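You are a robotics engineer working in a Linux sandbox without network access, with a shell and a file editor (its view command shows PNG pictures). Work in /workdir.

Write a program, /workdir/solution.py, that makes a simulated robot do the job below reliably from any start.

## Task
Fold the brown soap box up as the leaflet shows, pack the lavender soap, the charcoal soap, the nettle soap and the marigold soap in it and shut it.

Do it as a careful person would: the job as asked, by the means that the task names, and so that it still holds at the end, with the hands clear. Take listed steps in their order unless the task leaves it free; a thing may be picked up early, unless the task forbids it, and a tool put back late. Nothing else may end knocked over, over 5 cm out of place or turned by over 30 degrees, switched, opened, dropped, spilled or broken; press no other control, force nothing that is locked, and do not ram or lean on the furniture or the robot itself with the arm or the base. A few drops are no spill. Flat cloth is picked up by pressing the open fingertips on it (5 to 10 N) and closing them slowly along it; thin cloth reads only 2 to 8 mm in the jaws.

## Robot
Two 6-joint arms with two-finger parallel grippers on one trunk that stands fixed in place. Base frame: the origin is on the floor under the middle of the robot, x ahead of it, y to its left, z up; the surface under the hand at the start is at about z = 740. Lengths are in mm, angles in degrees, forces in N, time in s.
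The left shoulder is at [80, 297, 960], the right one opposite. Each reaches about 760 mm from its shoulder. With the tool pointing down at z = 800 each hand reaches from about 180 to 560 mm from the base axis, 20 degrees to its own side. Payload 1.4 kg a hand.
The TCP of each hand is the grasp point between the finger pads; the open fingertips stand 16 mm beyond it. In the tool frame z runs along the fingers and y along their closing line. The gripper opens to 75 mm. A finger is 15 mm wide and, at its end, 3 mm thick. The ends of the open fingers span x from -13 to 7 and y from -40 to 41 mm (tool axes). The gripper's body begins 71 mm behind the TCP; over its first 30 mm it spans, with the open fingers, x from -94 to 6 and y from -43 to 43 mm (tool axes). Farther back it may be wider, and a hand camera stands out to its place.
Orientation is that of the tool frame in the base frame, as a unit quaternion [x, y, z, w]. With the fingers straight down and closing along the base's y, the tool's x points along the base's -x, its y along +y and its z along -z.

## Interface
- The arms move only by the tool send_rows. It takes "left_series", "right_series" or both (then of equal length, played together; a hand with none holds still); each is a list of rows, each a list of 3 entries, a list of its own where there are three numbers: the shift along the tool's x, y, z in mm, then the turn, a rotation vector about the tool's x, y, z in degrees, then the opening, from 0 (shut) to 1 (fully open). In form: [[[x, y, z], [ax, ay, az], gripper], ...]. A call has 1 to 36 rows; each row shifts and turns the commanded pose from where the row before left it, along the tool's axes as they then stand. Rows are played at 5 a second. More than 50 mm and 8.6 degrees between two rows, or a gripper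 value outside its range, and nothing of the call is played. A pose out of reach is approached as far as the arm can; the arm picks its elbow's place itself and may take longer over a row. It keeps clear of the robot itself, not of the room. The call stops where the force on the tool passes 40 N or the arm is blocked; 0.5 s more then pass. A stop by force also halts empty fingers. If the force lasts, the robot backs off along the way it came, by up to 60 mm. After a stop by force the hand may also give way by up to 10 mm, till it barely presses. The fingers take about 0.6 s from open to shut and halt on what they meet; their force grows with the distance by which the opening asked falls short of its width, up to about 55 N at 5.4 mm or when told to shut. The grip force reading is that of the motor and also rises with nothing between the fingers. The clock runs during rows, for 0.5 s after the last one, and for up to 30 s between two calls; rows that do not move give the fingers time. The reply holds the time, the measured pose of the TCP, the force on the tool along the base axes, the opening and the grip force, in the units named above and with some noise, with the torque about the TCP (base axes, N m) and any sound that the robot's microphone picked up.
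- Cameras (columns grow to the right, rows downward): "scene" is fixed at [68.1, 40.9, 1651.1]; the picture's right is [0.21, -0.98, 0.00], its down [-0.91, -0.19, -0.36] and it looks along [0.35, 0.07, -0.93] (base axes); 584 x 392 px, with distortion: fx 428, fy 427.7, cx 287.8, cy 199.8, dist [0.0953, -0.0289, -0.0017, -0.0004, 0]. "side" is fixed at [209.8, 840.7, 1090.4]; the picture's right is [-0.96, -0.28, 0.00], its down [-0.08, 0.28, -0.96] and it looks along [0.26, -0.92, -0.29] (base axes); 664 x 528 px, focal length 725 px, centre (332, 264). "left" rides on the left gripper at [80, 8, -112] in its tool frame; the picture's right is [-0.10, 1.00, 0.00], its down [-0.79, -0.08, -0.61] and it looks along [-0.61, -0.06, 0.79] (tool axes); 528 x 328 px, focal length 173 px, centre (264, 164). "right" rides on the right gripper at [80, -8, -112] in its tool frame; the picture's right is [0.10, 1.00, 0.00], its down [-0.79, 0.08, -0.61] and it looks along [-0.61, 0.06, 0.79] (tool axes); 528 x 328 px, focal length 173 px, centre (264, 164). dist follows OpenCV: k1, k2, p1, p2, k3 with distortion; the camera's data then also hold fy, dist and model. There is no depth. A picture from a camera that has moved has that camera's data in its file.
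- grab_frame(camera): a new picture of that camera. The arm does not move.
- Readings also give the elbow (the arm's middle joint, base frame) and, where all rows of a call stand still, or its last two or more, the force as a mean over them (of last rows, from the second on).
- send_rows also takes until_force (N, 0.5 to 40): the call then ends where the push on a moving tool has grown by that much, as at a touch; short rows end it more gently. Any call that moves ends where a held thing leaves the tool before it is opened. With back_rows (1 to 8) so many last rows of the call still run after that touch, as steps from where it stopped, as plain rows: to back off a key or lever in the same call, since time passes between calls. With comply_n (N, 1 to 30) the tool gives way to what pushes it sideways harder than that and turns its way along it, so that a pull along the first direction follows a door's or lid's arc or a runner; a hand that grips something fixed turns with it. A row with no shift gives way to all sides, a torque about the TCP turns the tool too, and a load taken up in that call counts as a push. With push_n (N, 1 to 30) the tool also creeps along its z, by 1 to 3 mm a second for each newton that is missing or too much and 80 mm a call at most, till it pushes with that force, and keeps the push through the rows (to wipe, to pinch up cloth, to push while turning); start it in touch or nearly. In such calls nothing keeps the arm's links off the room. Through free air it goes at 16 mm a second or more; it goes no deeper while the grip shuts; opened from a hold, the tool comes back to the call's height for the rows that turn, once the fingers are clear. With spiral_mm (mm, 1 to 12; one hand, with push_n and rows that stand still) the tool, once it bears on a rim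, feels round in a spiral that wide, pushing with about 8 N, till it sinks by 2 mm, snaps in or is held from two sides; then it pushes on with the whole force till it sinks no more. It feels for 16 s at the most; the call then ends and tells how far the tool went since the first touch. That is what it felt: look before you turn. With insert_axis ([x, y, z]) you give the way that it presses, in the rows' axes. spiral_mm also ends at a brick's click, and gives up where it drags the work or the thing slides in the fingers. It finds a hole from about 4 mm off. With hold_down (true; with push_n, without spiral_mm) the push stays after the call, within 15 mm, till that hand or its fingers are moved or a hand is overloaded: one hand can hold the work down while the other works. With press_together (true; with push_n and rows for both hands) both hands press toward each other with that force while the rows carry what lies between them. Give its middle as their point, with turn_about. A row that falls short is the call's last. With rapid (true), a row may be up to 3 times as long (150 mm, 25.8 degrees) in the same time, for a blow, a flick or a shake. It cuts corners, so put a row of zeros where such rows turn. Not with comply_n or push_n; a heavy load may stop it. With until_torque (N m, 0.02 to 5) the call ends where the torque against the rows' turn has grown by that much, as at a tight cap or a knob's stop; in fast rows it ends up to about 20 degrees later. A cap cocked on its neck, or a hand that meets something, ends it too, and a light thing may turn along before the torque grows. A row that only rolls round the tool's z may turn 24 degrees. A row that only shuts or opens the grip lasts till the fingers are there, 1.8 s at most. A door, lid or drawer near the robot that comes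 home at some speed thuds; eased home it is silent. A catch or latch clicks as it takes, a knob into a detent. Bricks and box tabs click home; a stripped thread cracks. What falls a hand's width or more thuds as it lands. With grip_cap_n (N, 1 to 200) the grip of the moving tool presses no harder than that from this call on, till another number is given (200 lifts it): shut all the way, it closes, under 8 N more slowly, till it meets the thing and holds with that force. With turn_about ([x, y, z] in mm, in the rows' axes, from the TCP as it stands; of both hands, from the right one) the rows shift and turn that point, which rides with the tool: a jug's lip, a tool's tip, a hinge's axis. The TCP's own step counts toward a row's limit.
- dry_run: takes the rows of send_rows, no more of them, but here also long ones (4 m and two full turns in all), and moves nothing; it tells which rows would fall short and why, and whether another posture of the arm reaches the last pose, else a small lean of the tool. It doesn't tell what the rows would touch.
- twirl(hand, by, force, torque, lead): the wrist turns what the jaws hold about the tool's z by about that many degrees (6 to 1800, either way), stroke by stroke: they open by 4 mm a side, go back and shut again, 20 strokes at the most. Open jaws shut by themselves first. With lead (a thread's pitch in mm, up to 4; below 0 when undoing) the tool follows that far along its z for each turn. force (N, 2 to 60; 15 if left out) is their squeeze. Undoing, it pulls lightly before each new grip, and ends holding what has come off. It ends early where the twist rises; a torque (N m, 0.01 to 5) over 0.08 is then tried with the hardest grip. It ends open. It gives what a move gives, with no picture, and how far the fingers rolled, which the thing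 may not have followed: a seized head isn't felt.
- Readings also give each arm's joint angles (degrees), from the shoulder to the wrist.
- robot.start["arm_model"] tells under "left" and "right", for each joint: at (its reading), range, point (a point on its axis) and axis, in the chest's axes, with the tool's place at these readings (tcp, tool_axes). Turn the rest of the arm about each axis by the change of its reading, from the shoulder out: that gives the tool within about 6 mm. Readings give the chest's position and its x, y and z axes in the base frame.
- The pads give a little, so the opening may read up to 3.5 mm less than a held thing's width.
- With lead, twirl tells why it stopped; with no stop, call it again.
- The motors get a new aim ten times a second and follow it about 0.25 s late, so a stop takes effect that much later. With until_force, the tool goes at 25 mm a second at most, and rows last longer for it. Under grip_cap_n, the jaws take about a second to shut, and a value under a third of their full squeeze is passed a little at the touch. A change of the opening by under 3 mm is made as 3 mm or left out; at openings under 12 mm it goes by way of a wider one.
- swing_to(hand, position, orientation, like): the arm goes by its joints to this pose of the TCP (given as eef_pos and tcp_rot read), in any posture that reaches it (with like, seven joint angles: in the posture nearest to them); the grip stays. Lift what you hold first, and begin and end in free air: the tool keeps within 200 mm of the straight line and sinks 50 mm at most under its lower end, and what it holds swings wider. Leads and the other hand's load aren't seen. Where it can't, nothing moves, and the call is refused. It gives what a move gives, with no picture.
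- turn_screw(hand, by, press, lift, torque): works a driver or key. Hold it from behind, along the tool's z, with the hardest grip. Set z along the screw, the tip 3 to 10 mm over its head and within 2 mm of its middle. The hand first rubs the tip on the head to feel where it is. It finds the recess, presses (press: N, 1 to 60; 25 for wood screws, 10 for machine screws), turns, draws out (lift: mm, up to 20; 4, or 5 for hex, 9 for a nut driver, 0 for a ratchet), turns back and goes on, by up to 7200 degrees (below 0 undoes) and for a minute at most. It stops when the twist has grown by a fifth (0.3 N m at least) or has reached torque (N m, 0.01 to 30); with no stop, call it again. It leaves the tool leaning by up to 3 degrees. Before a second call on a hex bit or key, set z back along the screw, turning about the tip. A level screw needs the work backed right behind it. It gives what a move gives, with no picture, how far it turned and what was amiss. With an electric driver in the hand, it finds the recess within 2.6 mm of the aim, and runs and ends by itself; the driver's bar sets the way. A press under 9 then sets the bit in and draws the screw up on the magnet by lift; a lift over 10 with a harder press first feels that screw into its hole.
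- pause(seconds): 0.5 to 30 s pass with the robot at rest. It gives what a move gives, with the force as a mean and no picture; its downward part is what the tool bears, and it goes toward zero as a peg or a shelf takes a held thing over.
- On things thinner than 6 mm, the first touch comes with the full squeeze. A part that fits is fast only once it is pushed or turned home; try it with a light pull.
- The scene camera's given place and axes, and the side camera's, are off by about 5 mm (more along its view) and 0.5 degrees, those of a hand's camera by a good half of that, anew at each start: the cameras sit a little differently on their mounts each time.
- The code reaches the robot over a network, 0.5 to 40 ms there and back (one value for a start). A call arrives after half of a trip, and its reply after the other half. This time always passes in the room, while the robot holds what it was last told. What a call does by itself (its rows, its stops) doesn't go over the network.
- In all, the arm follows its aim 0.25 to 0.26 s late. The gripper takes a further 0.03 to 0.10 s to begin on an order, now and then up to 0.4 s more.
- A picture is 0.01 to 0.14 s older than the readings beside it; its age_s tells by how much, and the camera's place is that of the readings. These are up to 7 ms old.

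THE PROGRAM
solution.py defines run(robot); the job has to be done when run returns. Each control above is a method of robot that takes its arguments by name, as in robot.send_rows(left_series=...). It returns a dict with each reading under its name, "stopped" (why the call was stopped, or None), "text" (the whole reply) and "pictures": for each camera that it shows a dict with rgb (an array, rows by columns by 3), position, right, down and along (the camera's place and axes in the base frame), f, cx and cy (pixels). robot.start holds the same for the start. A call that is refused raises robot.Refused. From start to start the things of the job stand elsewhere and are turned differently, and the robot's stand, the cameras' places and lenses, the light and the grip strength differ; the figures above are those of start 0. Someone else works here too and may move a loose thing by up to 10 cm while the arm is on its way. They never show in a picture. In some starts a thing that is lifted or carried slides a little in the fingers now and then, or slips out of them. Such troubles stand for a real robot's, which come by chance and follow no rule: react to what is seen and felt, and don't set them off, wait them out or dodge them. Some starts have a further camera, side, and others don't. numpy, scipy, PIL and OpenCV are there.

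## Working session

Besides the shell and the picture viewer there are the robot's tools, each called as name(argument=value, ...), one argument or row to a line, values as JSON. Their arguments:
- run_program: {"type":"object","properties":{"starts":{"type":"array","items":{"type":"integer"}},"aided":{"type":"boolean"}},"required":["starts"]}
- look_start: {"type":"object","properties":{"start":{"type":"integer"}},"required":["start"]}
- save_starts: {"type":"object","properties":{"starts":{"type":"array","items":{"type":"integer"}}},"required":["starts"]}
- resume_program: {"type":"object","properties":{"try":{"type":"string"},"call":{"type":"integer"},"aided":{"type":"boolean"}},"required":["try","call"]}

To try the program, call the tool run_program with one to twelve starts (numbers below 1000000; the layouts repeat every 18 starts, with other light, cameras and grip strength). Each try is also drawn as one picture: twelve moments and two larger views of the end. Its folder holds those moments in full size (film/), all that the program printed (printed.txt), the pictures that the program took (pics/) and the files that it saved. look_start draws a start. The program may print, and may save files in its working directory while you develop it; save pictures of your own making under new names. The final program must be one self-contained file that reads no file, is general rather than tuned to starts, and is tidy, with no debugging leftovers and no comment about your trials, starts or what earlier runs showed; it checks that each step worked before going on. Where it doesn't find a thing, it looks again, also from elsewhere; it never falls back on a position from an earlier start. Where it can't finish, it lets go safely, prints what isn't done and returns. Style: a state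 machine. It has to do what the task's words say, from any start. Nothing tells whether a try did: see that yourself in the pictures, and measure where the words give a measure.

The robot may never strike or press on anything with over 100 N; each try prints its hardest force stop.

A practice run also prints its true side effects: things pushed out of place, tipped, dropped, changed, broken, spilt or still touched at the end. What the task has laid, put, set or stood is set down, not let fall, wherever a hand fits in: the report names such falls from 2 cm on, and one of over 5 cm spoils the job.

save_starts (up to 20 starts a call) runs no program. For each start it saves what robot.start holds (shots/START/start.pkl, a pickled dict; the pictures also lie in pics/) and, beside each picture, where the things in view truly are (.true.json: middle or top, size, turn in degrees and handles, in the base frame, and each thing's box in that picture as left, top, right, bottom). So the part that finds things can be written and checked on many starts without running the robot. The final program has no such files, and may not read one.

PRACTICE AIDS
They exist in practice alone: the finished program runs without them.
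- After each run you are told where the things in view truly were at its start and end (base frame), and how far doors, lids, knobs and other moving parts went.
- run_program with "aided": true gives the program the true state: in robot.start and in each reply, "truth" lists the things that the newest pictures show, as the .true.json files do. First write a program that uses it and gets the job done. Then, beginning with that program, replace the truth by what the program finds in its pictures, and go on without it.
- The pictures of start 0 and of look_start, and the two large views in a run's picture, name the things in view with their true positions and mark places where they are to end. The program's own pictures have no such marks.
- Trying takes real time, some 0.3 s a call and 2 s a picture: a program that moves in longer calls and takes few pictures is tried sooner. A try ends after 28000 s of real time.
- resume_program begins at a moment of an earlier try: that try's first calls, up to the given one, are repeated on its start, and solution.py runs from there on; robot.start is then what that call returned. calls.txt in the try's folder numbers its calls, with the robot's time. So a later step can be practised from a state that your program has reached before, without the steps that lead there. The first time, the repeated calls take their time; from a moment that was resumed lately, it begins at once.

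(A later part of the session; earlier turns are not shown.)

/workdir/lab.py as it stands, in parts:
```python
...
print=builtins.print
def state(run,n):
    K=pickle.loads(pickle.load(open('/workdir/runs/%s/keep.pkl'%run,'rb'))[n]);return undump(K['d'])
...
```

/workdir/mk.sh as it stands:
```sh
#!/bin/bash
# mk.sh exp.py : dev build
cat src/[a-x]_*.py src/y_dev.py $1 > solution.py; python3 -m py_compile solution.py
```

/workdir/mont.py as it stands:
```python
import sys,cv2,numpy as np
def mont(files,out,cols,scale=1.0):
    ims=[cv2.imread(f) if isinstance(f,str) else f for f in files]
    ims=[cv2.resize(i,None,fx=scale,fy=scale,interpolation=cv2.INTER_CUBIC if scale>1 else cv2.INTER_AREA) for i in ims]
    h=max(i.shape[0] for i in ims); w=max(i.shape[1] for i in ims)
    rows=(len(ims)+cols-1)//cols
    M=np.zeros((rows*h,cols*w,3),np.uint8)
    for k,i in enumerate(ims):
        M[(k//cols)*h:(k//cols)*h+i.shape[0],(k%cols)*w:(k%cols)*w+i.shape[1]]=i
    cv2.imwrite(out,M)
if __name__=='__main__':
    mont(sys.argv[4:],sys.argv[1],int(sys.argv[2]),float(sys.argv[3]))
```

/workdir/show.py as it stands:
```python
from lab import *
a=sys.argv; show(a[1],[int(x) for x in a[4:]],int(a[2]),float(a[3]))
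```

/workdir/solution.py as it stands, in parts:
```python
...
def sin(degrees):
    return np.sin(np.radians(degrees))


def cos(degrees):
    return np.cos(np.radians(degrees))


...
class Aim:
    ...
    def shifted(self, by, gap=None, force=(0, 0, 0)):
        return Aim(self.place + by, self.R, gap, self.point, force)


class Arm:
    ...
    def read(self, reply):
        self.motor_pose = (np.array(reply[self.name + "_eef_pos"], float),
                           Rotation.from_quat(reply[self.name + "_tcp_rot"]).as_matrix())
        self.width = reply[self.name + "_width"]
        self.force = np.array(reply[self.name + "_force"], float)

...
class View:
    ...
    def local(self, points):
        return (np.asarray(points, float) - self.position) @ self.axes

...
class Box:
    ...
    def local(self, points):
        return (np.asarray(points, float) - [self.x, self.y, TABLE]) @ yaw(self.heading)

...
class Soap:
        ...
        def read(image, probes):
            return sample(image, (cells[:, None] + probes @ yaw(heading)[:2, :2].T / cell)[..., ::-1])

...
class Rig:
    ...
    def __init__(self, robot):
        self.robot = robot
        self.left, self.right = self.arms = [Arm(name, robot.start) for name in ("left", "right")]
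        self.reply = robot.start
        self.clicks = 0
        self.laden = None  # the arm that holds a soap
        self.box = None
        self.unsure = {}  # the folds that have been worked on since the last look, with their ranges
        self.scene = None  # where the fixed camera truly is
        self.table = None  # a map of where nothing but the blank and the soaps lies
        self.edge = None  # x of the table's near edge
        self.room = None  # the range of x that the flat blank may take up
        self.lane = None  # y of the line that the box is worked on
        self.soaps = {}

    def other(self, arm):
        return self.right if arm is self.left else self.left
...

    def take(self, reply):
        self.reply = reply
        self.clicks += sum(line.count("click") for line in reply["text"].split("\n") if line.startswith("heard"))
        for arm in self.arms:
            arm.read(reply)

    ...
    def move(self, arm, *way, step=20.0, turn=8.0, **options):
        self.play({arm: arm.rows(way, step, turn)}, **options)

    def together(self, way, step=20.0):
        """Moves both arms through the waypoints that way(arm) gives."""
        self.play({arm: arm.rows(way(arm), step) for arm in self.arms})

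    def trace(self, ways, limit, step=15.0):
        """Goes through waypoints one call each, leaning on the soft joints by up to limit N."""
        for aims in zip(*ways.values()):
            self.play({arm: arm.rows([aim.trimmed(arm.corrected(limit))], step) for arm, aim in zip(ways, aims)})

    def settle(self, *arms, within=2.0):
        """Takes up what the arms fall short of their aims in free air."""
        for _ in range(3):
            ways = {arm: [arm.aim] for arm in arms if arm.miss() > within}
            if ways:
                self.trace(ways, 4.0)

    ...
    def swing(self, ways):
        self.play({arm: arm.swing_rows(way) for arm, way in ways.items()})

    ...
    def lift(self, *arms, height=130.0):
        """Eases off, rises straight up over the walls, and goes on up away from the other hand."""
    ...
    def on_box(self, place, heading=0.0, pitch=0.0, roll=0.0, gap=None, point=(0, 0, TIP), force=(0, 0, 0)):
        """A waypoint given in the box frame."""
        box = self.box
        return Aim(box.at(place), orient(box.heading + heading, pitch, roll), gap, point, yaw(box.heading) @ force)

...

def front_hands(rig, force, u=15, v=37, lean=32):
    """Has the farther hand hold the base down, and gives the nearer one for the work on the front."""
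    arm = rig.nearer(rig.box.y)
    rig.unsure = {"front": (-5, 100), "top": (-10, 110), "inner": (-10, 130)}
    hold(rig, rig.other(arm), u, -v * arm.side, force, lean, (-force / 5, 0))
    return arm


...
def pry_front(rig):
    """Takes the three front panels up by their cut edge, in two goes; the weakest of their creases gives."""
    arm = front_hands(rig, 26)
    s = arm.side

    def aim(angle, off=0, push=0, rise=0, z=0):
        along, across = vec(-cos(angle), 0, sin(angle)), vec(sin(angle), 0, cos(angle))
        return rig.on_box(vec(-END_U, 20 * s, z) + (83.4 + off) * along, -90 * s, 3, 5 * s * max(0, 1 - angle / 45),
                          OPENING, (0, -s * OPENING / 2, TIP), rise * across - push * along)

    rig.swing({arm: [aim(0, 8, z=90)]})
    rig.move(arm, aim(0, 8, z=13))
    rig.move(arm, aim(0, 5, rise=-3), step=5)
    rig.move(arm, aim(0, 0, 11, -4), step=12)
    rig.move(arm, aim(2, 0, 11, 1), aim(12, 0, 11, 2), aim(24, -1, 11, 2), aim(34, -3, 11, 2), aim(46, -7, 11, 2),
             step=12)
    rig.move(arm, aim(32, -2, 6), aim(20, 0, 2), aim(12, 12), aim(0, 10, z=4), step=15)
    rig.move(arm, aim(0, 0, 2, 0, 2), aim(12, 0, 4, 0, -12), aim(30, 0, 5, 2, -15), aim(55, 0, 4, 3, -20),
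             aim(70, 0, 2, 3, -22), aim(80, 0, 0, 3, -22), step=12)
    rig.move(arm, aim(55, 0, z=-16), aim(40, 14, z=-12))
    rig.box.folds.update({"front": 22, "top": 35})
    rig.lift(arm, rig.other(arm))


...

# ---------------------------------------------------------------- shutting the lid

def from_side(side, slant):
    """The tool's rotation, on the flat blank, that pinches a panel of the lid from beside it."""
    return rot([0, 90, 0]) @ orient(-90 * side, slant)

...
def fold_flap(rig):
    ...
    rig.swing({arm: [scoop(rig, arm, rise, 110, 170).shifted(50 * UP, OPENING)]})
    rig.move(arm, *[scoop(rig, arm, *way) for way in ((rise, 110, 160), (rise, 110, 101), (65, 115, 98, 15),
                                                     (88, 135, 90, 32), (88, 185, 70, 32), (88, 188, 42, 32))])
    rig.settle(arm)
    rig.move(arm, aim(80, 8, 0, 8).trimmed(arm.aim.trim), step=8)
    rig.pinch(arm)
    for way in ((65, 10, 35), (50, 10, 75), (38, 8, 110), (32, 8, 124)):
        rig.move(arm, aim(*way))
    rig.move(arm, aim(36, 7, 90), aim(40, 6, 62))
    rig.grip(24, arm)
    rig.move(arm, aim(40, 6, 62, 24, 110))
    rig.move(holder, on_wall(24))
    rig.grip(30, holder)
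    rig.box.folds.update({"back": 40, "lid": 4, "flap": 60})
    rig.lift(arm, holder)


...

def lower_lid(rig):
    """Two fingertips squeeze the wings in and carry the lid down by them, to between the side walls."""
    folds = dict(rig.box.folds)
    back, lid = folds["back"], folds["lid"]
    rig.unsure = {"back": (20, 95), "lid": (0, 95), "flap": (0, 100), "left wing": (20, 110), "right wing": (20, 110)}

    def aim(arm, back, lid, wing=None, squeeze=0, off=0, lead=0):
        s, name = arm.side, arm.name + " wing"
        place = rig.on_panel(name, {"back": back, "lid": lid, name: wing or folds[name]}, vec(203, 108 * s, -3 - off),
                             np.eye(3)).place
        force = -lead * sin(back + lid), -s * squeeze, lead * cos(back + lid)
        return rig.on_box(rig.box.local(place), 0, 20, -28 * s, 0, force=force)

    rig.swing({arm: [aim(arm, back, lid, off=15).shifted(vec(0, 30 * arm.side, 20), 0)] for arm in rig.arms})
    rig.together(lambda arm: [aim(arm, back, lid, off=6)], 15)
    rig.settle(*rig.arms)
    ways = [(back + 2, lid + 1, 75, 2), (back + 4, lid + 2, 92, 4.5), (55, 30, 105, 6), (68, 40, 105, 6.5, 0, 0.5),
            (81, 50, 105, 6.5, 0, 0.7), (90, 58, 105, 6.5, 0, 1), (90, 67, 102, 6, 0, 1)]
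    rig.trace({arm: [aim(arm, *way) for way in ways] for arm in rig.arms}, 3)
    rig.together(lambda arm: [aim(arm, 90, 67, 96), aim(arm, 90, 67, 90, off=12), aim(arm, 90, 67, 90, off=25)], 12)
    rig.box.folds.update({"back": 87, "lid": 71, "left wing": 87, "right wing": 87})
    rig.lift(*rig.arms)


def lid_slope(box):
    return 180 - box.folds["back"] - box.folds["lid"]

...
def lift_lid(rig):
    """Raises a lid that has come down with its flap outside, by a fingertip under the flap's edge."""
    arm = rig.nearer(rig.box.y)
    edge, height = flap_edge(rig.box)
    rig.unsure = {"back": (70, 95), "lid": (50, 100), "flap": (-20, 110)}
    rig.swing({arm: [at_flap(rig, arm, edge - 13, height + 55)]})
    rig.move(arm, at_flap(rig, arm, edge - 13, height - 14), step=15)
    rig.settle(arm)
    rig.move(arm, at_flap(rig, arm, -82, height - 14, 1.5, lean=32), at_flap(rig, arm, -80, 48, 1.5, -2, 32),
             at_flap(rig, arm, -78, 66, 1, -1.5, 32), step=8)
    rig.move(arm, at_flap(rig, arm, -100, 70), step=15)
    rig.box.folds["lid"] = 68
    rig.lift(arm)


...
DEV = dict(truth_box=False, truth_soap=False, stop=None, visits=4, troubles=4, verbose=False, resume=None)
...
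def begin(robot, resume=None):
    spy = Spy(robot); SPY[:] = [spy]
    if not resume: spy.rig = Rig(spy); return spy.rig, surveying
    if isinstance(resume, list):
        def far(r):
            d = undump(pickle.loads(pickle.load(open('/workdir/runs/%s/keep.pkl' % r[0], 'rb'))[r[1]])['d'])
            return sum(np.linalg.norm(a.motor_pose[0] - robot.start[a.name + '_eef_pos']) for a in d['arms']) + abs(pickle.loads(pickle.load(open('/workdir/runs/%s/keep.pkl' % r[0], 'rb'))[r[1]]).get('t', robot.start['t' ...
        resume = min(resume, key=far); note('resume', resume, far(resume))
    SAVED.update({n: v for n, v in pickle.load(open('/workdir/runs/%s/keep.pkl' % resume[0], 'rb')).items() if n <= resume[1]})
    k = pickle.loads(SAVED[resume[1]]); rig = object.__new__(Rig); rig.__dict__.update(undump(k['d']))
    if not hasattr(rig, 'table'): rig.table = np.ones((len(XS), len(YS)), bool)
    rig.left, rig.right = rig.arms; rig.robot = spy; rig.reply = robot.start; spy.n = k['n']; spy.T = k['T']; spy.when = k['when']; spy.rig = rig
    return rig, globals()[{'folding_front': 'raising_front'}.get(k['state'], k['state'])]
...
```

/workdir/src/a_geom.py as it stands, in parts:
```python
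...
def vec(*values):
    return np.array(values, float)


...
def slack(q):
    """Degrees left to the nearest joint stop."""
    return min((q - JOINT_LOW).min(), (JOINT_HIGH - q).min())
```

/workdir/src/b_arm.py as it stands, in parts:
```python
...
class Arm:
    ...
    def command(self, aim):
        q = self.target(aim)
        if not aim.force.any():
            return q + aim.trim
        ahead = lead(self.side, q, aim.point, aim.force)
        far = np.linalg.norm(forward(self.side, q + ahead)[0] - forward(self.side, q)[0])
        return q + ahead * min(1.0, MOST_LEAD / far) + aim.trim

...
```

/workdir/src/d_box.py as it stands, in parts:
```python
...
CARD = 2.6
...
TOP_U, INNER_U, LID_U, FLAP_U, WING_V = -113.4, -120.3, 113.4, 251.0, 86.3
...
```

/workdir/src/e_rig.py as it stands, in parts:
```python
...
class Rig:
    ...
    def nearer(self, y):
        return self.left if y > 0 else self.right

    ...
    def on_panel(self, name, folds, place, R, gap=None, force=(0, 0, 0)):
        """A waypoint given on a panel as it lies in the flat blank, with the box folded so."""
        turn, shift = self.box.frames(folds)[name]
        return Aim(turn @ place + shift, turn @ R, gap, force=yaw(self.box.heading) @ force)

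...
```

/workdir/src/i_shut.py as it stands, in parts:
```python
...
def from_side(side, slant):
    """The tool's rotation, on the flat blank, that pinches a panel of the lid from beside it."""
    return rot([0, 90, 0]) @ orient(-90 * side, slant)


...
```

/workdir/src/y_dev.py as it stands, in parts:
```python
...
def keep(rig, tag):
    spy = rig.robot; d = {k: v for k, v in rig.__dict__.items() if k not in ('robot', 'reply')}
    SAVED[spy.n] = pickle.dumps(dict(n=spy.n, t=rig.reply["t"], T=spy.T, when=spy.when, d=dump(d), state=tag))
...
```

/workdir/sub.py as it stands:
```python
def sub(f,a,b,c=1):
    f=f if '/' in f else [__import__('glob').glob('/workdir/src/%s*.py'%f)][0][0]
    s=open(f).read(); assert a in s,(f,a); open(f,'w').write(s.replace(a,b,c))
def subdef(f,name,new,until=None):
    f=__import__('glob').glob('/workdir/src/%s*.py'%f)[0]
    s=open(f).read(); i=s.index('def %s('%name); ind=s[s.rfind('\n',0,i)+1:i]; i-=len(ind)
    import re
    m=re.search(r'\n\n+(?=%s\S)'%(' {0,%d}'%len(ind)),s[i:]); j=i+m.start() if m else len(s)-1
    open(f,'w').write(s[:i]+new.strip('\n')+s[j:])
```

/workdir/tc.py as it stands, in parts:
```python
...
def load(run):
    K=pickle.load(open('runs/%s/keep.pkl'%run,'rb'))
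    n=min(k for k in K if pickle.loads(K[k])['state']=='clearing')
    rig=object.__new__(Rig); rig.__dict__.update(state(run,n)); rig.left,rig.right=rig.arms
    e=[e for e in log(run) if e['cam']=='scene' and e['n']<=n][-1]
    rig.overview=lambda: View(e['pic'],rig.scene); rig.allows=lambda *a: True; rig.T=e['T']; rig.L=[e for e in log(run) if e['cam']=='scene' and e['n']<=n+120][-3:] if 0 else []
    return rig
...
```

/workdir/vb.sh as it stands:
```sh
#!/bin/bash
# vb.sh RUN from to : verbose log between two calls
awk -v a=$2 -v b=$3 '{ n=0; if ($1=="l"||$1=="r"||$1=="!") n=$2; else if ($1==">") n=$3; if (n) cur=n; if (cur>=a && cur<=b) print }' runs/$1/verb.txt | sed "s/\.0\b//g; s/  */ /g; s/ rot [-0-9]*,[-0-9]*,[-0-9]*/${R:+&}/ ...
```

```bash
cd /workdir; cat lab.py | head -60; for s in 54 62 67; do grep -A4 "> fold_flap" runs/092_start$s/out.txt | cut -c1-330; done
```

```text
import pickle,glob,sys
from mont import mont
exec(''.join(open(f).read() for f in sorted(glob.glob('/workdir/src/[a-y]_*.py'))).replace("open('out.txt', 'w')","__import__('sys').stdout"))
print=builtins.print
def state(run,n):
    K=pickle.loads(pickle.load(open('/workdir/runs/%s/keep.pkl'%run,'rb'))[n]);return undump(K['d'])
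def log(run):
    L=pickle.load(open('/workdir/runs/%s/log.pkl'%run,'rb'))
    for e in L:
        if e['pic']['rgb'].ndim<3: e['pic']['rgb']=cv2.imdecode(e['pic']['rgb'],1)
    return L
def show(run,ns,cols=3,scale=1.0,crop=None):
    L=[e for e in log(run) if e['n'] in ns]; print([(e['n'],e['cam']) for e in L]); ims=[]
    for e in L:
        im=np.ascontiguousarray(e['pic']['rgb'][...,::-1])
        if e['cam']=='side' and e['box']:
            v=View(e['pic']); c=v.project(undump(e['box']).at([0,0,50])); x0=int(np.clip(c[0]-200,0,264)); y0=int(np.clip(c[1]-150,0,280)); im=cv2.resize(im[y0:y0+248,x0:x0+400],(528,328),interpolation=cv2.INTER_CUBIC)
        ims.append(im)
    mont(ims,'/workdir/v/a.png',cols,scale)
 > fold_flap 556
   ! 573 ["left hand out of reach, : row 1 (row 1: the arm can't take that pose from this posture; short by 0.0 mm and 3.0 degrees)"]
  l 573 196,42,136  tip 196,36,146 rot -1,-3,-1 F -3,0,-1 w24.2 
  r 573 -71,-60,24 0,0,-10 tip -73,-61,23 rot 0,0,-1 F 1,1,9 w8.6 
## TROUBLE 576 folding_flap a pose is out of reach
 > fold_flap 636
   ! 654 ["right hand out of reach, : row 1 (row 1: the arm can't take that pose from this posture; short by 0.0 mm and 3.0 degrees)"]
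  l 654 -71,60,24 0,0,-10 tip -71,63,23 rot 0,0,1 F 1,-1,9 w8.6 
  r 654 196,-42,136  tip 201,-39,139 rot 0,-3,0 F 1,-1,0 w24.1 
## TROUBLE 657 folding_flap a pose is out of reach
 > fold_flap 516
   ! 533 ["left hand out of reach, : row 1 (row 1: the arm can't take that pose from this posture; short by 0.0 mm and 3.0 degrees)"]
  l 533 196,42,136  tip 198,37,146 rot -1,-3,-1 F 0,-1,0 w24.0 
  r 533 -71,-60,24 0,0,-10 tip -70,-60,24 rot 0,0,-1 F 3,2,9 w8.7 
## TROUBLE 536 folding_flap a pose is out of reach
```

```bash
cd /workdir; export OMP_NUM_THREADS=1; W=130 R=1 ./vb.sh 092_start54 562 574; python3 - <<'EOF'
from lab import *
K=pickle.load(open('runs/092_start54/keep.pkl','rb')); print(sorted(K))
for run,n in (('092_start54',556),('092_start62',636),('092_start67',516)):
    d=state(run,n); rig=object.__new__(Rig); rig.__dict__.update(d); rig.left,rig.right=rig.arms
    arm=rig.nearer(rig.box.y); s=arm.side; R=from_side(s,60)
    def aim(back, lid, flap, gap=None, out=0):
        return rig.on_panel("flap", {"back": back, "lid": lid, "flap": flap}, vec(FLAP_U + 11, 42 * s, CARD / 2) - out * R[:, 2], R, gap)
    print(run, rig.box.pose, arm.joint_error)
    for w in ((80,8,0),(65,10,35),(50,10,75),(38,8,110),(32,8,124),(36,7,90),(40,6,62),(40,6,62,24,30),(40,6,62,24,60),(40,6,62,24,110)):
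        q=arm.command(aim(*w)); print(w,q,slack(q).round(1))
EOF
python3 - <<'EOF'
import pickle,glob
s=pickle.load(open(sorted(glob.glob('/workdir/shots/*/start.pkl'))[0],'rb'))
for k,j in s['arm_model']['left'].items() if isinstance(s['arm_model']['left'],dict) else enumerate(s['arm_model']['left']): print(k,str(j)[:900])
EOF
```

```text
 r 562 -71,-60,24 0,0,-10 tip -72,-59,24 rot 0,0,0 F 6,5,8 w8.6 
 l 563 166,170,113 tip 161,168,115 rot -2,-14,0 F -7,-2,0 w74.5 
 l 564 49,42,188 tip 50,45,185 rot 1,0,0 F 3,1,0 w74.5 
 l 565 49,42,188 tip 47,41,189 rot -1,0,0 F -5,-2,-1 w74.5 
 l 566 86,42,189 tip 82,37,193 rot -1,-1,-1 F -5,0,-1 w8.6 
 l 568 123,42,180 tip 118,35,187 rot -1,-1,-1 F 8,0,2 w2 
 l 569 160,42,158 tip 155,37,168 rot -1,-1,-1 F 1,0,0 w2 
 l 570 191,42,129 tip 184,34,140 rot -1,-1,-2 F 0,2,3 w2 
 l 571 202,42,114 tip 194,35,127 rot -1,-2,-2 F -1,2,4 w2 
 l 572 196,42,136 tip 196,37,144 rot -1,-3,-1 F -6,0,0 w2 
 ! 573 ["left hand out of reach, : row 1 (row 1: the arm can't take that pose from this posture; short by 0 mm and 3 degrees)"]
 l 573 196,42,136 tip 196,36,146 rot -1,-3,-1 F -3,0,-1 w24.2 
 r 573 -71,-60,24 0,0,-10 tip -73,-61,23 rot 0,0,-1 F 1,1,9 w8.6 
## TROUBLE 576 folding_flap a pose is out of reach
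[0, 50, 74, 80, 121, 158, 173, 196, 219, 240, 253, 269, 285, 302, 319, 356, 370, 402, 417, 433, 468, 501, 528, 555, 556, 589, 617, 638, 657, 675, 695, 713, 733]
092_start54 [364.5  60.5   0.2] [-0.4 -0.1  0.6 -0.2  0.4  1. ]
(80, 8, 0) [  9.1  26.5  92.6  47.4  30.5 -73.4] 28.5
(65, 10, 35) [  9.4  21.2 106.7  18.6  33.8 -75.5] 31.8
(50, 10, 75) [  9.6  24.5 121.1 -20.1  36.8 -80. ] 34.8
(38, 8, 110) [  9.5  39.4 125.  -55.7  38.3 -84.9] 32.3
(32, 8, 124) [  9.4  48.2 122.8 -68.6  38.5 -87. ] 19.4
(36, 7, 90) [  8.7  35.6 110.3 -18.   35.9 -80.5] 33.9
(40, 6, 62) [  7.8  41.1  85.   24.1  32.7 -77.6] 30.7
(40, 6, 62, 24, 30) [  4.7  39.2  84.2  31.3  31.3 -82.9] 29.3
(40, 6, 62, 24, 60) [  1.4  38.   82.2  39.5  30.  -88.7] 28.0
(40, 6, 62, 24, 110) [ -4.2  37.7  76.4  55.1  28.5 -99.6] 18.4
092_start62 [364.  -21.5  -0.8] [-0.1  0.2  0.4  1.1  1.9 -0.1]
(80, 8, 0) [ 13.5  24.6  96.1  36.4  30.5 -62.8] 28.5
(65, 10, 35) [ 13.9  20.4 108.8   9.8  35.4 -66.9] 33.4
(50, 10, 75) [ 14.3  24.7 121.8 -26.2  39.9 -74. ] 37.9
(38, 8, 110) [ 14.1  39.8 124.9 -59.3  42.  -81.3] 28.7
(32, 8, 124) [ 13.9  48.4 122.5 -71.2  42.3 -84.2] 16.8
(36, 7, 90) [ 12.8  35.6 111.3 -24.1  38.4 -74.6] 36.4
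(40, 6, 62) [ 11.5  40.   87.7  15.5  33.6 -69.8] 31.6
(40, 6, 62, 24, 30) [  8.4  37.4  88.   21.6  31.9 -74.3] 29.9
(40, 6, 62, 24, 60) [  5.2  35.4  87.3  28.7  30.3 -79.4] 28.3
(40, 6, 62, 24, 110) [ -0.4  33.6  83.6  42.7  28.2 -89.4] 26.2
092_start67 [362.5  29.    0.2] [-0.1  0.3  0.2  1.8  1.5 -0.1]
(80, 8, 0) [ 12.6  24.2  96.4  38.1  30.4 -65.4] 28.4
(65, 10, 35) [ 13.   19.7 109.4  10.9  34.9 -68.9] 32.9
(50, 10, 75) [ 13.3  23.9 122.8 -25.9  39.  -75.3] 37.0
(38, 8, 110) [ 13.2  39.1 126.1 -59.9  40.9 -81.9] 28.1
(32, 8, 124) [ 13.   47.8 123.8 -72.1  41.2 -84.6] 15.9
(36, 7, 90) [ 12.   34.8 112.2 -23.9  37.6 -75.9] 35.6
(40, 6, 62) [ 10.8  39.4  88.4  16.4  33.3 -71.6] 31.3
(40, 6, 62, 24, 30) [  7.7  37.   88.4  22.8  31.6 -76.4] 29.6
(40, 6, 62, 24, 60) [  4.4  35.2  87.2  30.3  30.2 -81.8] 28.2
(40, 6, 62, 24, 110) [ -1.2  33.8  82.9  44.9  28.2 -92.1] 25.9
at [8.03, 3.01, 0.0, 92.37, 84.54, 89.76, 7.9]
range [[-148.0, 173.0], [-88.0, 118.0], [0.0, 0.0], [2.0, 175.0], [-88.0, 88.0], [2.0, 178.0], [-118.0, 118.0]]
point [[60.0, 300.0, -40.9], [79.8, 297.2, 0.0], [79.8, 297.2, 0.0], [93.5, 295.2, 263.6], [340.6, 260.4, 300.4], [379.8, 254.9, 226.5], [340.8, 260.2, 191.1]]
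axis [[0.0, 0.0, -1.0], [0.1397, 0.9902, 0.0], [0.0, 0.0, 0.0], [0.1397, 0.9902, 0.0], [0.1397, 0.9902, 0.0], [0.9902, -0.1397, 0.0016], [-0.001, 0.0043, 1.0]]
slides [False, False, False, False, False, False, False]
tcp [296.9, 259.8, 60.1]
tool_axes [[-1.0, 0.0024, -0.001], [0.0024, 1.0, -0.0043], [0.001, -0.0043, -1.0]]
```

```bash
cd /workdir; for d in runs/092_start* runs/087_start*; do grep -H "196,-\?42,136\|95,-\?42,13[0-9] " $d/verb.txt | cut -c6-110 | tr '\n' ' '; grep -A2 "196,-\?42,136" $d/verb.txt | tail -2 | head -1 | cut -c1-70; echo; done | grep -v '^$'; grep -h "out of reach" runs/0[89]*/out.txt | cut -c1-170 | sort | uniq -c | sort -rn | head -20
```

```text
092_start54/verb.txt:  l 572 196,42,136  tip 196,37,144 rot -1,-3,-1 F -6,0,0 w2.0  092_start54/verb.txt:  l 573 196,42,136  tip 196,36,146 rot -1,-3,-1 F -3,0,-1 w24.2    r 573 -71,-60,24 0,0,-10 tip -73,-61,23 rot 0,0,-1 F 1,1,9 w8.6 
092_start55/verb.txt:  r 571 196,-42,136  tip 200,-41,142 rot 1,-2,0 F -4,0,0 w1.9    r 573 179,-137,188  tip 178,-141,180 rot 0,1,0 F 6,2,-1 w24.0 
092_start57/verb.txt:  l 645 196,42,136  tip 198,39,142 rot 0,-2,-1 F -11,1,0 w2.0    l 647 179,137,188  tip 178,138,181 rot 0,1,0 F -3,-2,-1 w24.1 
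092_start60/verb.txt:  r 522 196,-42,136  tip 197,-40,142 rot 1,-2,1 F -4,1,0 w2.0    r 524 179,-137,188  tip 179,-140,184 rot 0,1,0 F -7,4,-2 w23.9 
092_start61/verb.txt:  r 743 196,-42,136  tip 200,-42,142 rot 0,-2,0 F -9,-2,0 w2.0    r 745 179,-137,188  tip 179,-138,182 rot 0,1,0 F -3,2,-2 w24.0 
092_start62/verb.txt:  r 653 196,-42,136  tip 201,-40,138 rot 0,-3,0 F -11,0,1 w2.2  092_start62/verb.txt:  r 654 196,-42,136  tip 201,-39,139 rot 0,-3,0 F 1,-1,0 w24.1  ## TROUBLE 657 folding_flap a pose is out of reach
092_start63/verb.txt:  l 604 196,42,136  tip 198,39,142 rot 0,-2,-1 F -5,1,0 w2.0    l 606 179,137,188  tip 178,138,182 rot 0,1,0 F -1,0,-1 w24.1 
092_start65/verb.txt:  r 665 196,-42,136  tip 199,-39,141 rot 0,-2,1 F -7,0,0 w2.0    r 667 179,-137,188  tip 181,-136,184 rot 0,1,0 F -3,2,-2 w23.9 
092_start66/verb.txt:  l 568 196,42,136  tip 198,42,138 rot 0,-2,-1 F -8,3,1 w2.1    l 570 179,137,188  tip 179,136,181 rot 0,1,0 F 0,-2,-1 w24.1 
092_start67/verb.txt:  l 532 196,42,136  tip 198,38,145 rot -1,-2,-1 F -8,1,0 w2.0  092_start67/verb.txt:  l 533 196,42,136  tip 198,37,146 rot -1,-3,-1 F 0,-1,0 w24.0    r 533 -71,-60,24 0,0,-10 tip -70,-60,24 rot 0,0,-1 F 3,2,9 w8.7 
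092_start70/verb.txt:  r 600 196,-42,136  tip 196,-40,141 rot 0,-2,1 F 6,-1,-1 w2.1    r 602 179,-137,188  tip 175,-136,183 rot 0,1,0 F -4,2,-2 w23.9 
087_start22/verb.txt:  r 631 196,-42,136  tip 198,-39,143 rot 1,-2,1 F -10,-2,1 w2.0    r 633 179,-137,188  tip 179,-137,183 rot 0,0,0 F 1,1,0 w24.1 
087_start28/verb.txt:  r 610 196,-42,136  tip 199,-40,141 rot 1,-2,1 F -1,0,0 w2.0    r 612 179,-137,188  tip 180,-139,179 rot 0,1,0 F 0,1,-2 w24.1 
087_start30/verb.txt:  l 602 196,42,136  tip 199,38,141 rot -1,-2,-1 F -10,3,0 w2.1    l 604 179,137,188  tip 179,136,181 rot 0,1,0 F 7,-1,-2 w24.1 
087_start41/verb.txt:  r 550 196,-42,136  tip 198,-38,145 rot 1,-2,1 F -6,0,0 w2.2    r 552 179,-137,188  tip 178,-135,187 rot 0,1,0 F -1,1,-2 w24.1 
      1 ## TROUBLE 800 packing a pose is out of reach
      1 ## TROUBLE 758 packing a pose is out of reach
      1 ## TROUBLE 716 packing a pose is out of reach
      1 ## TROUBLE 709 tucking a pose is out of reach
      1 ## TROUBLE 691 tucking a pose is out of reach
      1 ## TROUBLE 673 tucking a pose is out of reach
      1 ## TROUBLE 657 folding_flap a pose is out of reach
      1 ## TROUBLE 576 folding_flap a pose is out of reach
      1 ## TROUBLE 536 folding_flap a pose is out of reach
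      1 ## TROUBLE 481 rolling_front a pose is out of reach
      1 ## TROUBLE 444 rolling_front a pose is out of reach
      1 ## TROUBLE 422 folding_front a pose is out of reach
      1 ## TROUBLE 388 folding_front a pose is out of reach
      1 ## TROUBLE 333 folding_front a pose is out of reach
      1 ## TROUBLE 219 turning a pose is out of reach
      1 ## TROUBLE 159 raising_sides a pose is out of reach
      1 ## TROUBLE 139 turning a pose is out of reach
      1 ## TROUBLE 138 raising_sides a pose is out of reach
      1 ## TROUBLE 136 turning a pose is out of reach
      1 ## TROUBLE 116 raising_sides a pose is out of reach
```

```bash
cd /workdir; export OMP_NUM_THREADS=1; python3 - <<'EOF'
from sub import *
sub('i_', '''    rig.move(arm, aim(36, 7, 90), aim(40, 6, 62))
''', '''    rig.move(arm, aim(36, 7, 90), aim(40, 6, 62), turn=4)
''')
sub('i_', '''# ---------------------------------------------------------------- shutting the lid
''', '''# ---------------------------------------------------------------- shutting the lid

LID_LOOSE = {"back": (20, 95), "lid": (0, 100), "flap": (-20, 110), "left wing": (20, 110), "right wing": (20, 110)}

''')
subdef('i_', 'lower_lid', '''
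def lower_lid(rig):
    """The backs of both hands' fingers lay the wings in and carry the lid down by them, to between the side walls."""
    folds = dict(rig.box.folds)
    back, lid = folds["back"], folds["lid"]
    rig.unsure = LID_LOOSE

    def aim(arm, back, lid, wing=None, squeeze=0, off=0, lead=0):
        s, name = arm.side, arm.name + " wing"
        place = rig.on_panel(name, {"back": back, "lid": lid, name: wing or folds[name]}, vec(216, 106 * s, -3 - off),
                             np.eye(3)).place
        force = -lead * sin(back + lid), -s * squeeze, lead * cos(back + lid)
        pitch, roll = (np.interp(back + lid, (70, 130), ends) for ends in ((24, 0), (20, 14)))
        return rig.on_box(rig.box.local(place), 0, pitch, -roll * s, 0, force=force)

    rig.swing({arm: [aim(arm, back, lid, off=18).shifted(vec(0, 30 * arm.side, 20), 0)] for arm in rig.arms})
    rig.together(lambda arm: [aim(arm, back, lid, off=9)], 15)
    rig.settle(*rig.arms)
    ways = [(back + 2, lid + 1, 75, 2), (back + 4, lid + 2, 92, 4.5), (55, 30, 94, 5.5), (68, 40, 94, 6.5, 0, 0.5),
            (81, 50, 94, 7.5, 0, 0.7), (87, 58, 93, 8, 0, 1), (88, 64, 93, 8, 0, 1), (88, 67, 93, 8, 0, 1)]
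    rig.trace({arm: [aim(arm, *way) for way in ways] for arm in rig.arms}, 3)
    rig.together(lambda arm: [aim(arm, 88, 67, 90, 3, 0, 0.5), aim(arm, 88, 67, 90, off=3)], 8)
    rig.together(lambda arm: [aim(arm, 88, 67, 90, off=25)], 12)
    rig.box.folds.update({"back": 87, "lid": 67, "left wing": 87, "right wing": 87})
    rig.lift(*rig.arms)
''')
sub('i_', '''    rig.unsure = {"back": (70, 95), "lid": (50, 100), "flap": (-20, 110)}
''', '''    rig.unsure = LID_LOOSE
''', 2)
sub('g_', '''def front_hands(rig, force, u=15, v=37, lean=32):''', '''def front_hands(rig, force, u=15, v=37, lean=32, brace=None):''')
sub('g_', '''force, lean, (-force / 5, 0))''', '''force, lean, (-(brace or force / 5), 0))''')
sub('g_', '''    arm = front_hands(rig, 26)
    s = arm.side
''', '''    thrust = min(12 + rig.tries("pry"), 15)
    arm = front_hands(rig, 26, brace=0.75 * thrust)
    s = arm.side
''')
sub('g_', '''    rig.move(arm, aim(0, 0, 11, -4), step=12)
    rig.move(arm, aim(2, 0, 11, 1), aim(12, 0, 11, 2), aim(24, -1, 11, 2), aim(34, -3, 11, 2), aim(46, -7, 11, 2),
             step=12)
''', '''    rig.move(arm, aim(0, 0, thrust, -4), step=12)
    rig.move(arm, aim(2, 0, thrust, 1), aim(12, 0, thrust, 2), aim(24, -1, thrust, 2), aim(34, -3, thrust, 2),
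             aim(46, -7, 11, 2), step=12)
''')
sub('e_', '''        self.soaps = {}
''', '''        self.soaps = {}
        self.tried = {}
''')
sub('e_', '''    def take(self, reply):''', '''    def tries(self, step):
        """How often a step has been begun before."""
        self.tried[step] = self.tried.get(step, -1) + 1
        return self.tried[step]

    def take(self, reply):''')
sub('y_', '''    rig.left, rig.right = rig.arms; rig.robot = spy;''', '''    if not hasattr(rig, 'tried'): rig.tried = {}
    rig.left, rig.right = rig.arms; rig.robot = spy;''')
EOF
cat > e.py <<'EOF'
CAMS = lambda arm, n: (('side', 'scene') if 'side' in SPY[0].start['pictures'] else ('scene',)) if arm.side < 0 or n == 1 else ()
DEV.update(troubles=1, resume=[('092_start54', 638), ('092_start62', 717), ('092_start66', 630)], verbose=dict.fromkeys(('lower_lid', 'tuck_flap'), CAMS), visits=2)
EOF
./mk.sh e.py; python3 -c "import ast;ast.parse(open('solution.py').read())"
```

```text
(no output)
```

resume_program(
  try="092_start54",
  call=638,
  aided=true,
)

```text
start 54: the program ran to its end; ended at 1040 s after 72 calls; force stops 0; side effects: none; picture: runs/094_start54/film.png
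truly, at the start (base frame, mm): brown soap box middle [325.0, 96.0, 741.0], turned -82.0 degrees; lavender soap middle [343.0, 277.0, 752.0], turned 17.0 degrees; brown soap box inside top [326.0, 96.0, 743.0], turned -82.0 degrees; charcoal soap middle [444.0, 305.0, 752.0], turned -85.0 degrees; nettle soap middle [276.0, -133.0, 752.0], turned -134.0 degrees; marigold soap middle [426.0, -130.0, 752.0], turned 116.0 degrees; brown soap box right front ear middle [247.0, -28.0, 741.0], turned to 0.0 degrees (shut 90.0, open 0.0); brown soap box right side middle [341.0, -14.0, 741.0], turned to 0.0 degrees (shut 90.0, open 0.0); brown soap box front wall middle [232.0, 82.0, 741.0], turned to -0.0 degrees (shut 90.0, open 0.0); brown soap box wall top middle [209.0, 79.0, 741.0], turned to 0.0 degrees (shut 90.0, open 0.0); brown soap box inner wall middle [187.0, 75.0, 741.0], turned to 0.0 degrees (shut 90.0, open 0.0); brown soap box right back ear middle [433.0, 0.0, 741.0], turned to 0.0 degrees (shut 90.0, open 0.0); brown soap box left side middle [308.0, 206.0, 741.0], turned to 0.0 degrees (shut 90.0, open 0.0); brown soap box left front ear middle [214.0, 192.0, 741.0], turned to 0.0 degrees (shut 90.0, open 0.0); brown soap box back wall middle [417.0, 110.0, 741.0], turned to -0.0 degrees (shut 90.0, open 0.0); brown soap box left back ear middle [400.0, 219.0, 741.0], turned to 0.0 degrees (shut 90.0, open 0.0)
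truly, at the end (base frame, mm): brown soap box middle [361.0, 63.0, 741.0], turned -86.0 degrees; lavender soap middle [390.0, 104.0, 755.0], turned -84.0 degrees; brown soap box inside top [362.0, 63.0, 743.0], turned -86.0 degrees; charcoal soap middle [331.0, 104.0, 755.0], turned -85.0 degrees; nettle soap middle [338.0, 18.0, 755.0], turned -86.0 degrees; marigold soap middle [398.0, 21.0, 755.0], turned -87.0 degrees; brown soap box left lid wing middle [364.0, 151.0, 804.0], turned to 89.6 degrees (shut 90.0, open 0.0); gift crate middle [308.0, 500.0, 756.0], turned -90.0 degrees; brown soap box left side middle [354.0, 154.0, 761.0], turned to 92.0 degrees (shut 90.0, open 0.0); brown soap box lid flap middle [306.0, 59.0, 846.0], turned to 47.1 degrees (shut 90.0, open 0.0); brown soap box left back ear middle [425.0, 136.0, 760.0], turned to 93.8 degrees (shut 90.0, open 0.0); brown soap box lid middle [380.0, 65.0, 815.0], turned to 66.7 degrees (shut 90.0, open 0.0); brown soap box wall top middle [290.0, 58.0, 781.0], turned to 84.4 degrees (shut 90.0, open 0.0); brown soap box inner wall middle [294.0, 58.0, 762.0], turned to 94.5 degrees (shut 90.0, open 0.0); brown soap box front wall middle [286.0, 58.0, 761.0], turned to 89.3 degrees (shut 90.0, open 0.0); brown soap box right lid wing middle [377.0, -24.0, 804.0], turned to 86.8 degrees (shut 90.0, open 0.0)
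truly, parts that move: brown soap box right front ear turns from 90 (shut) to 0 (open) degrees: 0 at the start, 0 to 0 on the way, 0 at the end; brown soap box right side turns from 90 (shut) to 0 (open) degrees: 0 at the start, 0 to 89.8 on the way, 89.7 at the end; brown soap box front wall turns from 90 (shut) to 0 (open) degrees: -0 at the start, -0 to 89.3 on the way, 89.3 at the end; brown soap box wall top turns from 90 (shut) to 0 (open) degrees: 0 at the start, 0 to 84.4 on the way, 84.4 at the end; brown soap box inner wall turns from 90 (shut) to 0 (open) degrees: 0 at the start, 0 to 94.5 on the way, 94.5 at the end; brown soap box right back ear turns from 90 (shut) to 0 (open) degrees: 0 at the start, 0 to 91.5 on the way, 90 at the end; brown soap box left side turns from 90 (shut) to 0 (open) degrees: 0 at the start, 0 to 92 on the way, 92 at the end; brown soap box left front ear turns from 90 (shut) to 0 (open) degrees: 0 at the start, 0 to 0 on the way, 0 at the end
```

```bash
cd /workdir; cat runs/094_start54/verb.txt | cut -c1-200; python3 show.py 094_start54 3 1.0 644 650 654 656 658 660 662 664 666
```

```text
resume ('092_start54', 638) 0.62
 > lower_lid 638
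  l 639 149,145,139  tip 146,148,138 rot 0,0,0 F -2,1,0 w0.0 
  r 640 144,-145,140  tip 142,-148,139 rot -1,0,0 F -7,-3,-2 w0.0 [BW=40 LBE=90 LLW=63 LS=89 L=21 LF=47 RBE=92 RLW=62 RS=90 box=362,61,741/3/0]
  l 641 143,108,121  tip 143,109,123 rot 0,0,0 F 5,0,1 w0.0 
  r 642 142,-107,121  tip 141,-110,124 rot 0,0,0 F 7,3,0 w0.0 []
  l 643 143,108,121  tip 143,108,122 rot 0,0,0 F 1,1,1 w0.0 
  r 644 142,-107,121  tip 141,-106,121 rot 0,0,0 F -3,-2,0 w0.0 []
  l 645 130,96,127 0,-2,0 tip 130,93,122 rot 0,0,-1 F -2,4,-1 w0.0 
  r 646 130,-96,127 0,2,0 tip 133,-91,125 rot 1,0,0 F 5,-2,1 w0.0 [BW=42 LLW=78 L=23 RLW=81 WT=84 box=362,62,741/4/0]
  l 647 122,90,130 0,-4,0 tip 119,88,127 rot 0,1,0 F 2,3,0 w0.0 
  r 648 122,-90,130 0,4,0 tip 122,-88,130 rot 0,0,0 F 3,-3,0 w0.0 [BW=46 LLW=91 RLW=90]
  l 649 86,89,137 0,-6,0 tip 86,87,137 rot 0,0,0 F 5,2,-2 w0.0 
  r 650 86,-89,137 0,6,0 tip 89,-87,138 rot 0,-1,0 F 3,-2,0 w0.0 [BW=59 LLW=92 L=24 RLW=92]
  l 651 38,89,129 0,-6,0 tip 39,87,133 rot -1,0,0 F 4,4,0 w0.0 
  r 652 38,-89,129 0,6,0 tip 40,-87,135 rot 0,-1,0 F 6,-4,1 w0.0 [BW=71 L=35 RLW=93]
  l 653 -2,89,104 -1,-8,0 tip -3,87,109 rot -1,0,0 F -2,7,3 w0.0 
  r 654 -2,-89,104 -1,8,0 tip -4,-87,109 rot 1,0,0 F -1,-8,4 w0.0 [IW=94 LLW=94 L=52 RLW=94]
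  l 655 -19,90,83 -1,-8,-1 tip -24,88,81 rot -1,1,0 F -2,4,1 w0.0 
  r 656 -19,-90,83 -1,8,-1 tip -27,-87,81 rot 0,2,0 F 5,-3,2 w0.0 [LLW=93 L=67 RLW=93 box=362,63,741/3/0]
  l 657 -24,90,71 0,-8,-1 tip -24,87,73 rot -1,0,0 F -7,6,1 w0.0 
  r 658 -24,-90,71 0,8,-1 tip -27,-87,73 rot 0,1,1 F 1,-3,2 w0.0 [LBE=91 L=70 RBE=89 box=363,63,741/3/0]
  l 659 -26,90,66 0,-8,-1 tip -24,87,69 rot -1,0,0 F 0,5,2 w0.0 
  r 660 -26,-90,66 0,8,-1 tip -27,-86,69 rot 1,0,0 F 6,0,2 w0.0 [LBE=89 LLW=94 LS=90 L=71 RLW=94 box=364,63,741/3/0]
  l 661 -26,94,66  tip -27,94,67 rot 0,0,0 F 2,-2,-2 w0.0 
  r 662 -26,-94,66  tip -26,-93,68 rot 0,0,0 F 6,5,0 w0.0 [LLW=85 L=59 RLW=86]
  l 663 -26,116,66  tip -27,115,65 rot 0,0,0 F 2,-1,-1 w0.0 
  r 664 -26,-116,66  tip -27,-115,64 rot -1,0,0 F 5,3,0 w0.0 [BW=44 FW=89 LLW=65 LS=89 RLW=65 box=364,63,741/4/0]
  l 665 -24,151,130  tip -25,151,128 rot 0,1,0 F -2,-1,-2 w0.0 
  r 666 -28,-151,130  tip -30,-150,127 rot -1,0,0 F 1,0,-2 w0.0 [L=35]
   T 366,63,5 F=89 T=84 I=94 B=42 L=35 FL=47 LS=89 LFE=90 LBE=89 LW=65 RS=90 RFE=90 RBE=89 RW=65  
 > lower_lid 672
  l 673 125,145,147  tip 123,150,148 rot 0,0,0 F -1,0,0 w0.0 
  r 674 117,-144,148  tip 118,-145,150 rot 0,0,0 F -10,-3,-2 w0.0 [BW=42]
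  l 675 119,108,128  tip 119,108,131 rot 0,0,0 F 0,0,2 w0.0 
  r 676 116,-106,129  tip 114,-107,132 rot 0,0,0 F 3,0,0 w0.0 []
  l 677 119,108,128  tip 118,107,128 rot 0,0,0 F 0,1,1 w0.0 
  r 678 116,-106,129  tip 119,-105,132 rot 1,0,0 F 0,0,0 w0.0 []
  r 680 116,-106,129  tip 116,-107,126 rot 0,0,0 F 4,1,0 w0.0 []
  r 682 116,-106,129  tip 116,-106,127 rot 0,0,0 F 1,1,2 w0.0 []
  l 683 105,96,131 0,-2,0 tip 108,93,129 rot -1,0,0 F 4,3,0 w0.0 
  r 684 105,-96,131 0,2,0 tip 106,-93,128 rot 0,0,0 F 4,0,0 w0.0 [LLW=80 L=37 RLW=77]
  l 685 97,90,132 0,-4,0 tip 98,89,131 rot 0,0,0 F 3,4,0 w0.0 
  r 686 97,-90,132 0,4,0 tip 96,-87,130 rot 0,0,0 F 1,-5,-1 w0.0 [BW=47 LLW=91 L=36 RLW=91]
  l 687 86,89,137 0,-6,0 tip 84,88,138 rot 0,1,0 F 4,3,-2 w0.0 
  r 688 86,-89,137 0,6,0 tip 83,-87,136 rot 0,0,0 F -4,-7,-1 w0.0 [BW=53 L=34 RLW=92 box=363,63,743/4/1]
  l 689 38,89,129 0,-6,0 tip 40,87,133 rot -1,-1,0 F 5,4,2 w0.0 
  r 690 38,-89,129 0,6,0 tip 38,-88,132 rot 1,0,0 F 6,-3,-2 w0.0 [BW=67 LLW=92 L=40 box=359,62,741/4/0]
  l 691 -2,89,104 -1,-8,0 tip 1,86,110 rot -1,-1,0 F -4,8,2 w0.0 
  r 692 -2,-89,104 -1,8,0 tip 1,-88,112 rot 1,-1,0 F -2,-5,-1 w0.0 [LLW=93 L=57 RLW=94]
  l 693 -19,90,83 -1,-8,-1 tip -22,86,85 rot -1,1,0 F 1,4,3 w0.0 
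  r 694 -19,-90,83 -1,8,-1 tip -19,-87,86 rot 1,1,0 F 8,-2,2 w0.0 [LBE=108 LLW=97 LS=92 L=65 RBE=90]
  l 695 -24,90,71 0,-8,-1 tip -27,87,72 rot -1,0,-1 F 2,2,0 w0.0 
  r 696 -24,-90,71 0,8,-1 tip -23,-86,74 rot 1,0,0 F 6,-2,4 w0.0 [LLW=95 L=66 box=360,63,741/4/0]
  l 697 -26,90,66 0,-8,-1 tip -30,87,67 rot -1,1,0 F 0,6,3 w0.0 
  r 698 -26,-90,66 0,8,-1 tip -26,-86,69 rot 1,0,0 F -3,-9,4 w0.0 [LLW=94 L=67 RLW=93 box=361,63,741/4/0]
  l 699 -26,94,66  tip -28,94,66 rot 0,0,0 F 1,-1,2 w0.0 
  r 700 -26,-94,66  tip -25,-94,67 rot 0,0,0 F 3,2,0 w0.0 [LBE=94 LLW=90 RLW=87]
  l 701 -26,116,66  tip -26,115,65 rot 0,0,0 F 7,-2,-2 w0.0 
  r 702 -26,-116,66  tip -27,-116,66 rot -1,0,0 F 1,1,0 w0.0 []
  l 703 -24,151,130  tip -24,152,129 rot 0,0,0 F 0,-1,-2 w0.0 
  r 704 -28,-151,130  tip -29,-152,128 rot 0,0,0 F 0,1,-3 w0.0 []
   T 363,63,5 B=83 L=67 LBE=94 LW=90 RW=87  
GAVE UP lowering_lid
[(644, 'scene'), (650, 'scene'), (654, 'scene'), (656, 'scene'), (658, 'scene'), (660, 'scene'), (662, 'scene'), (664, 'scene'), (666, 'scene')]
```

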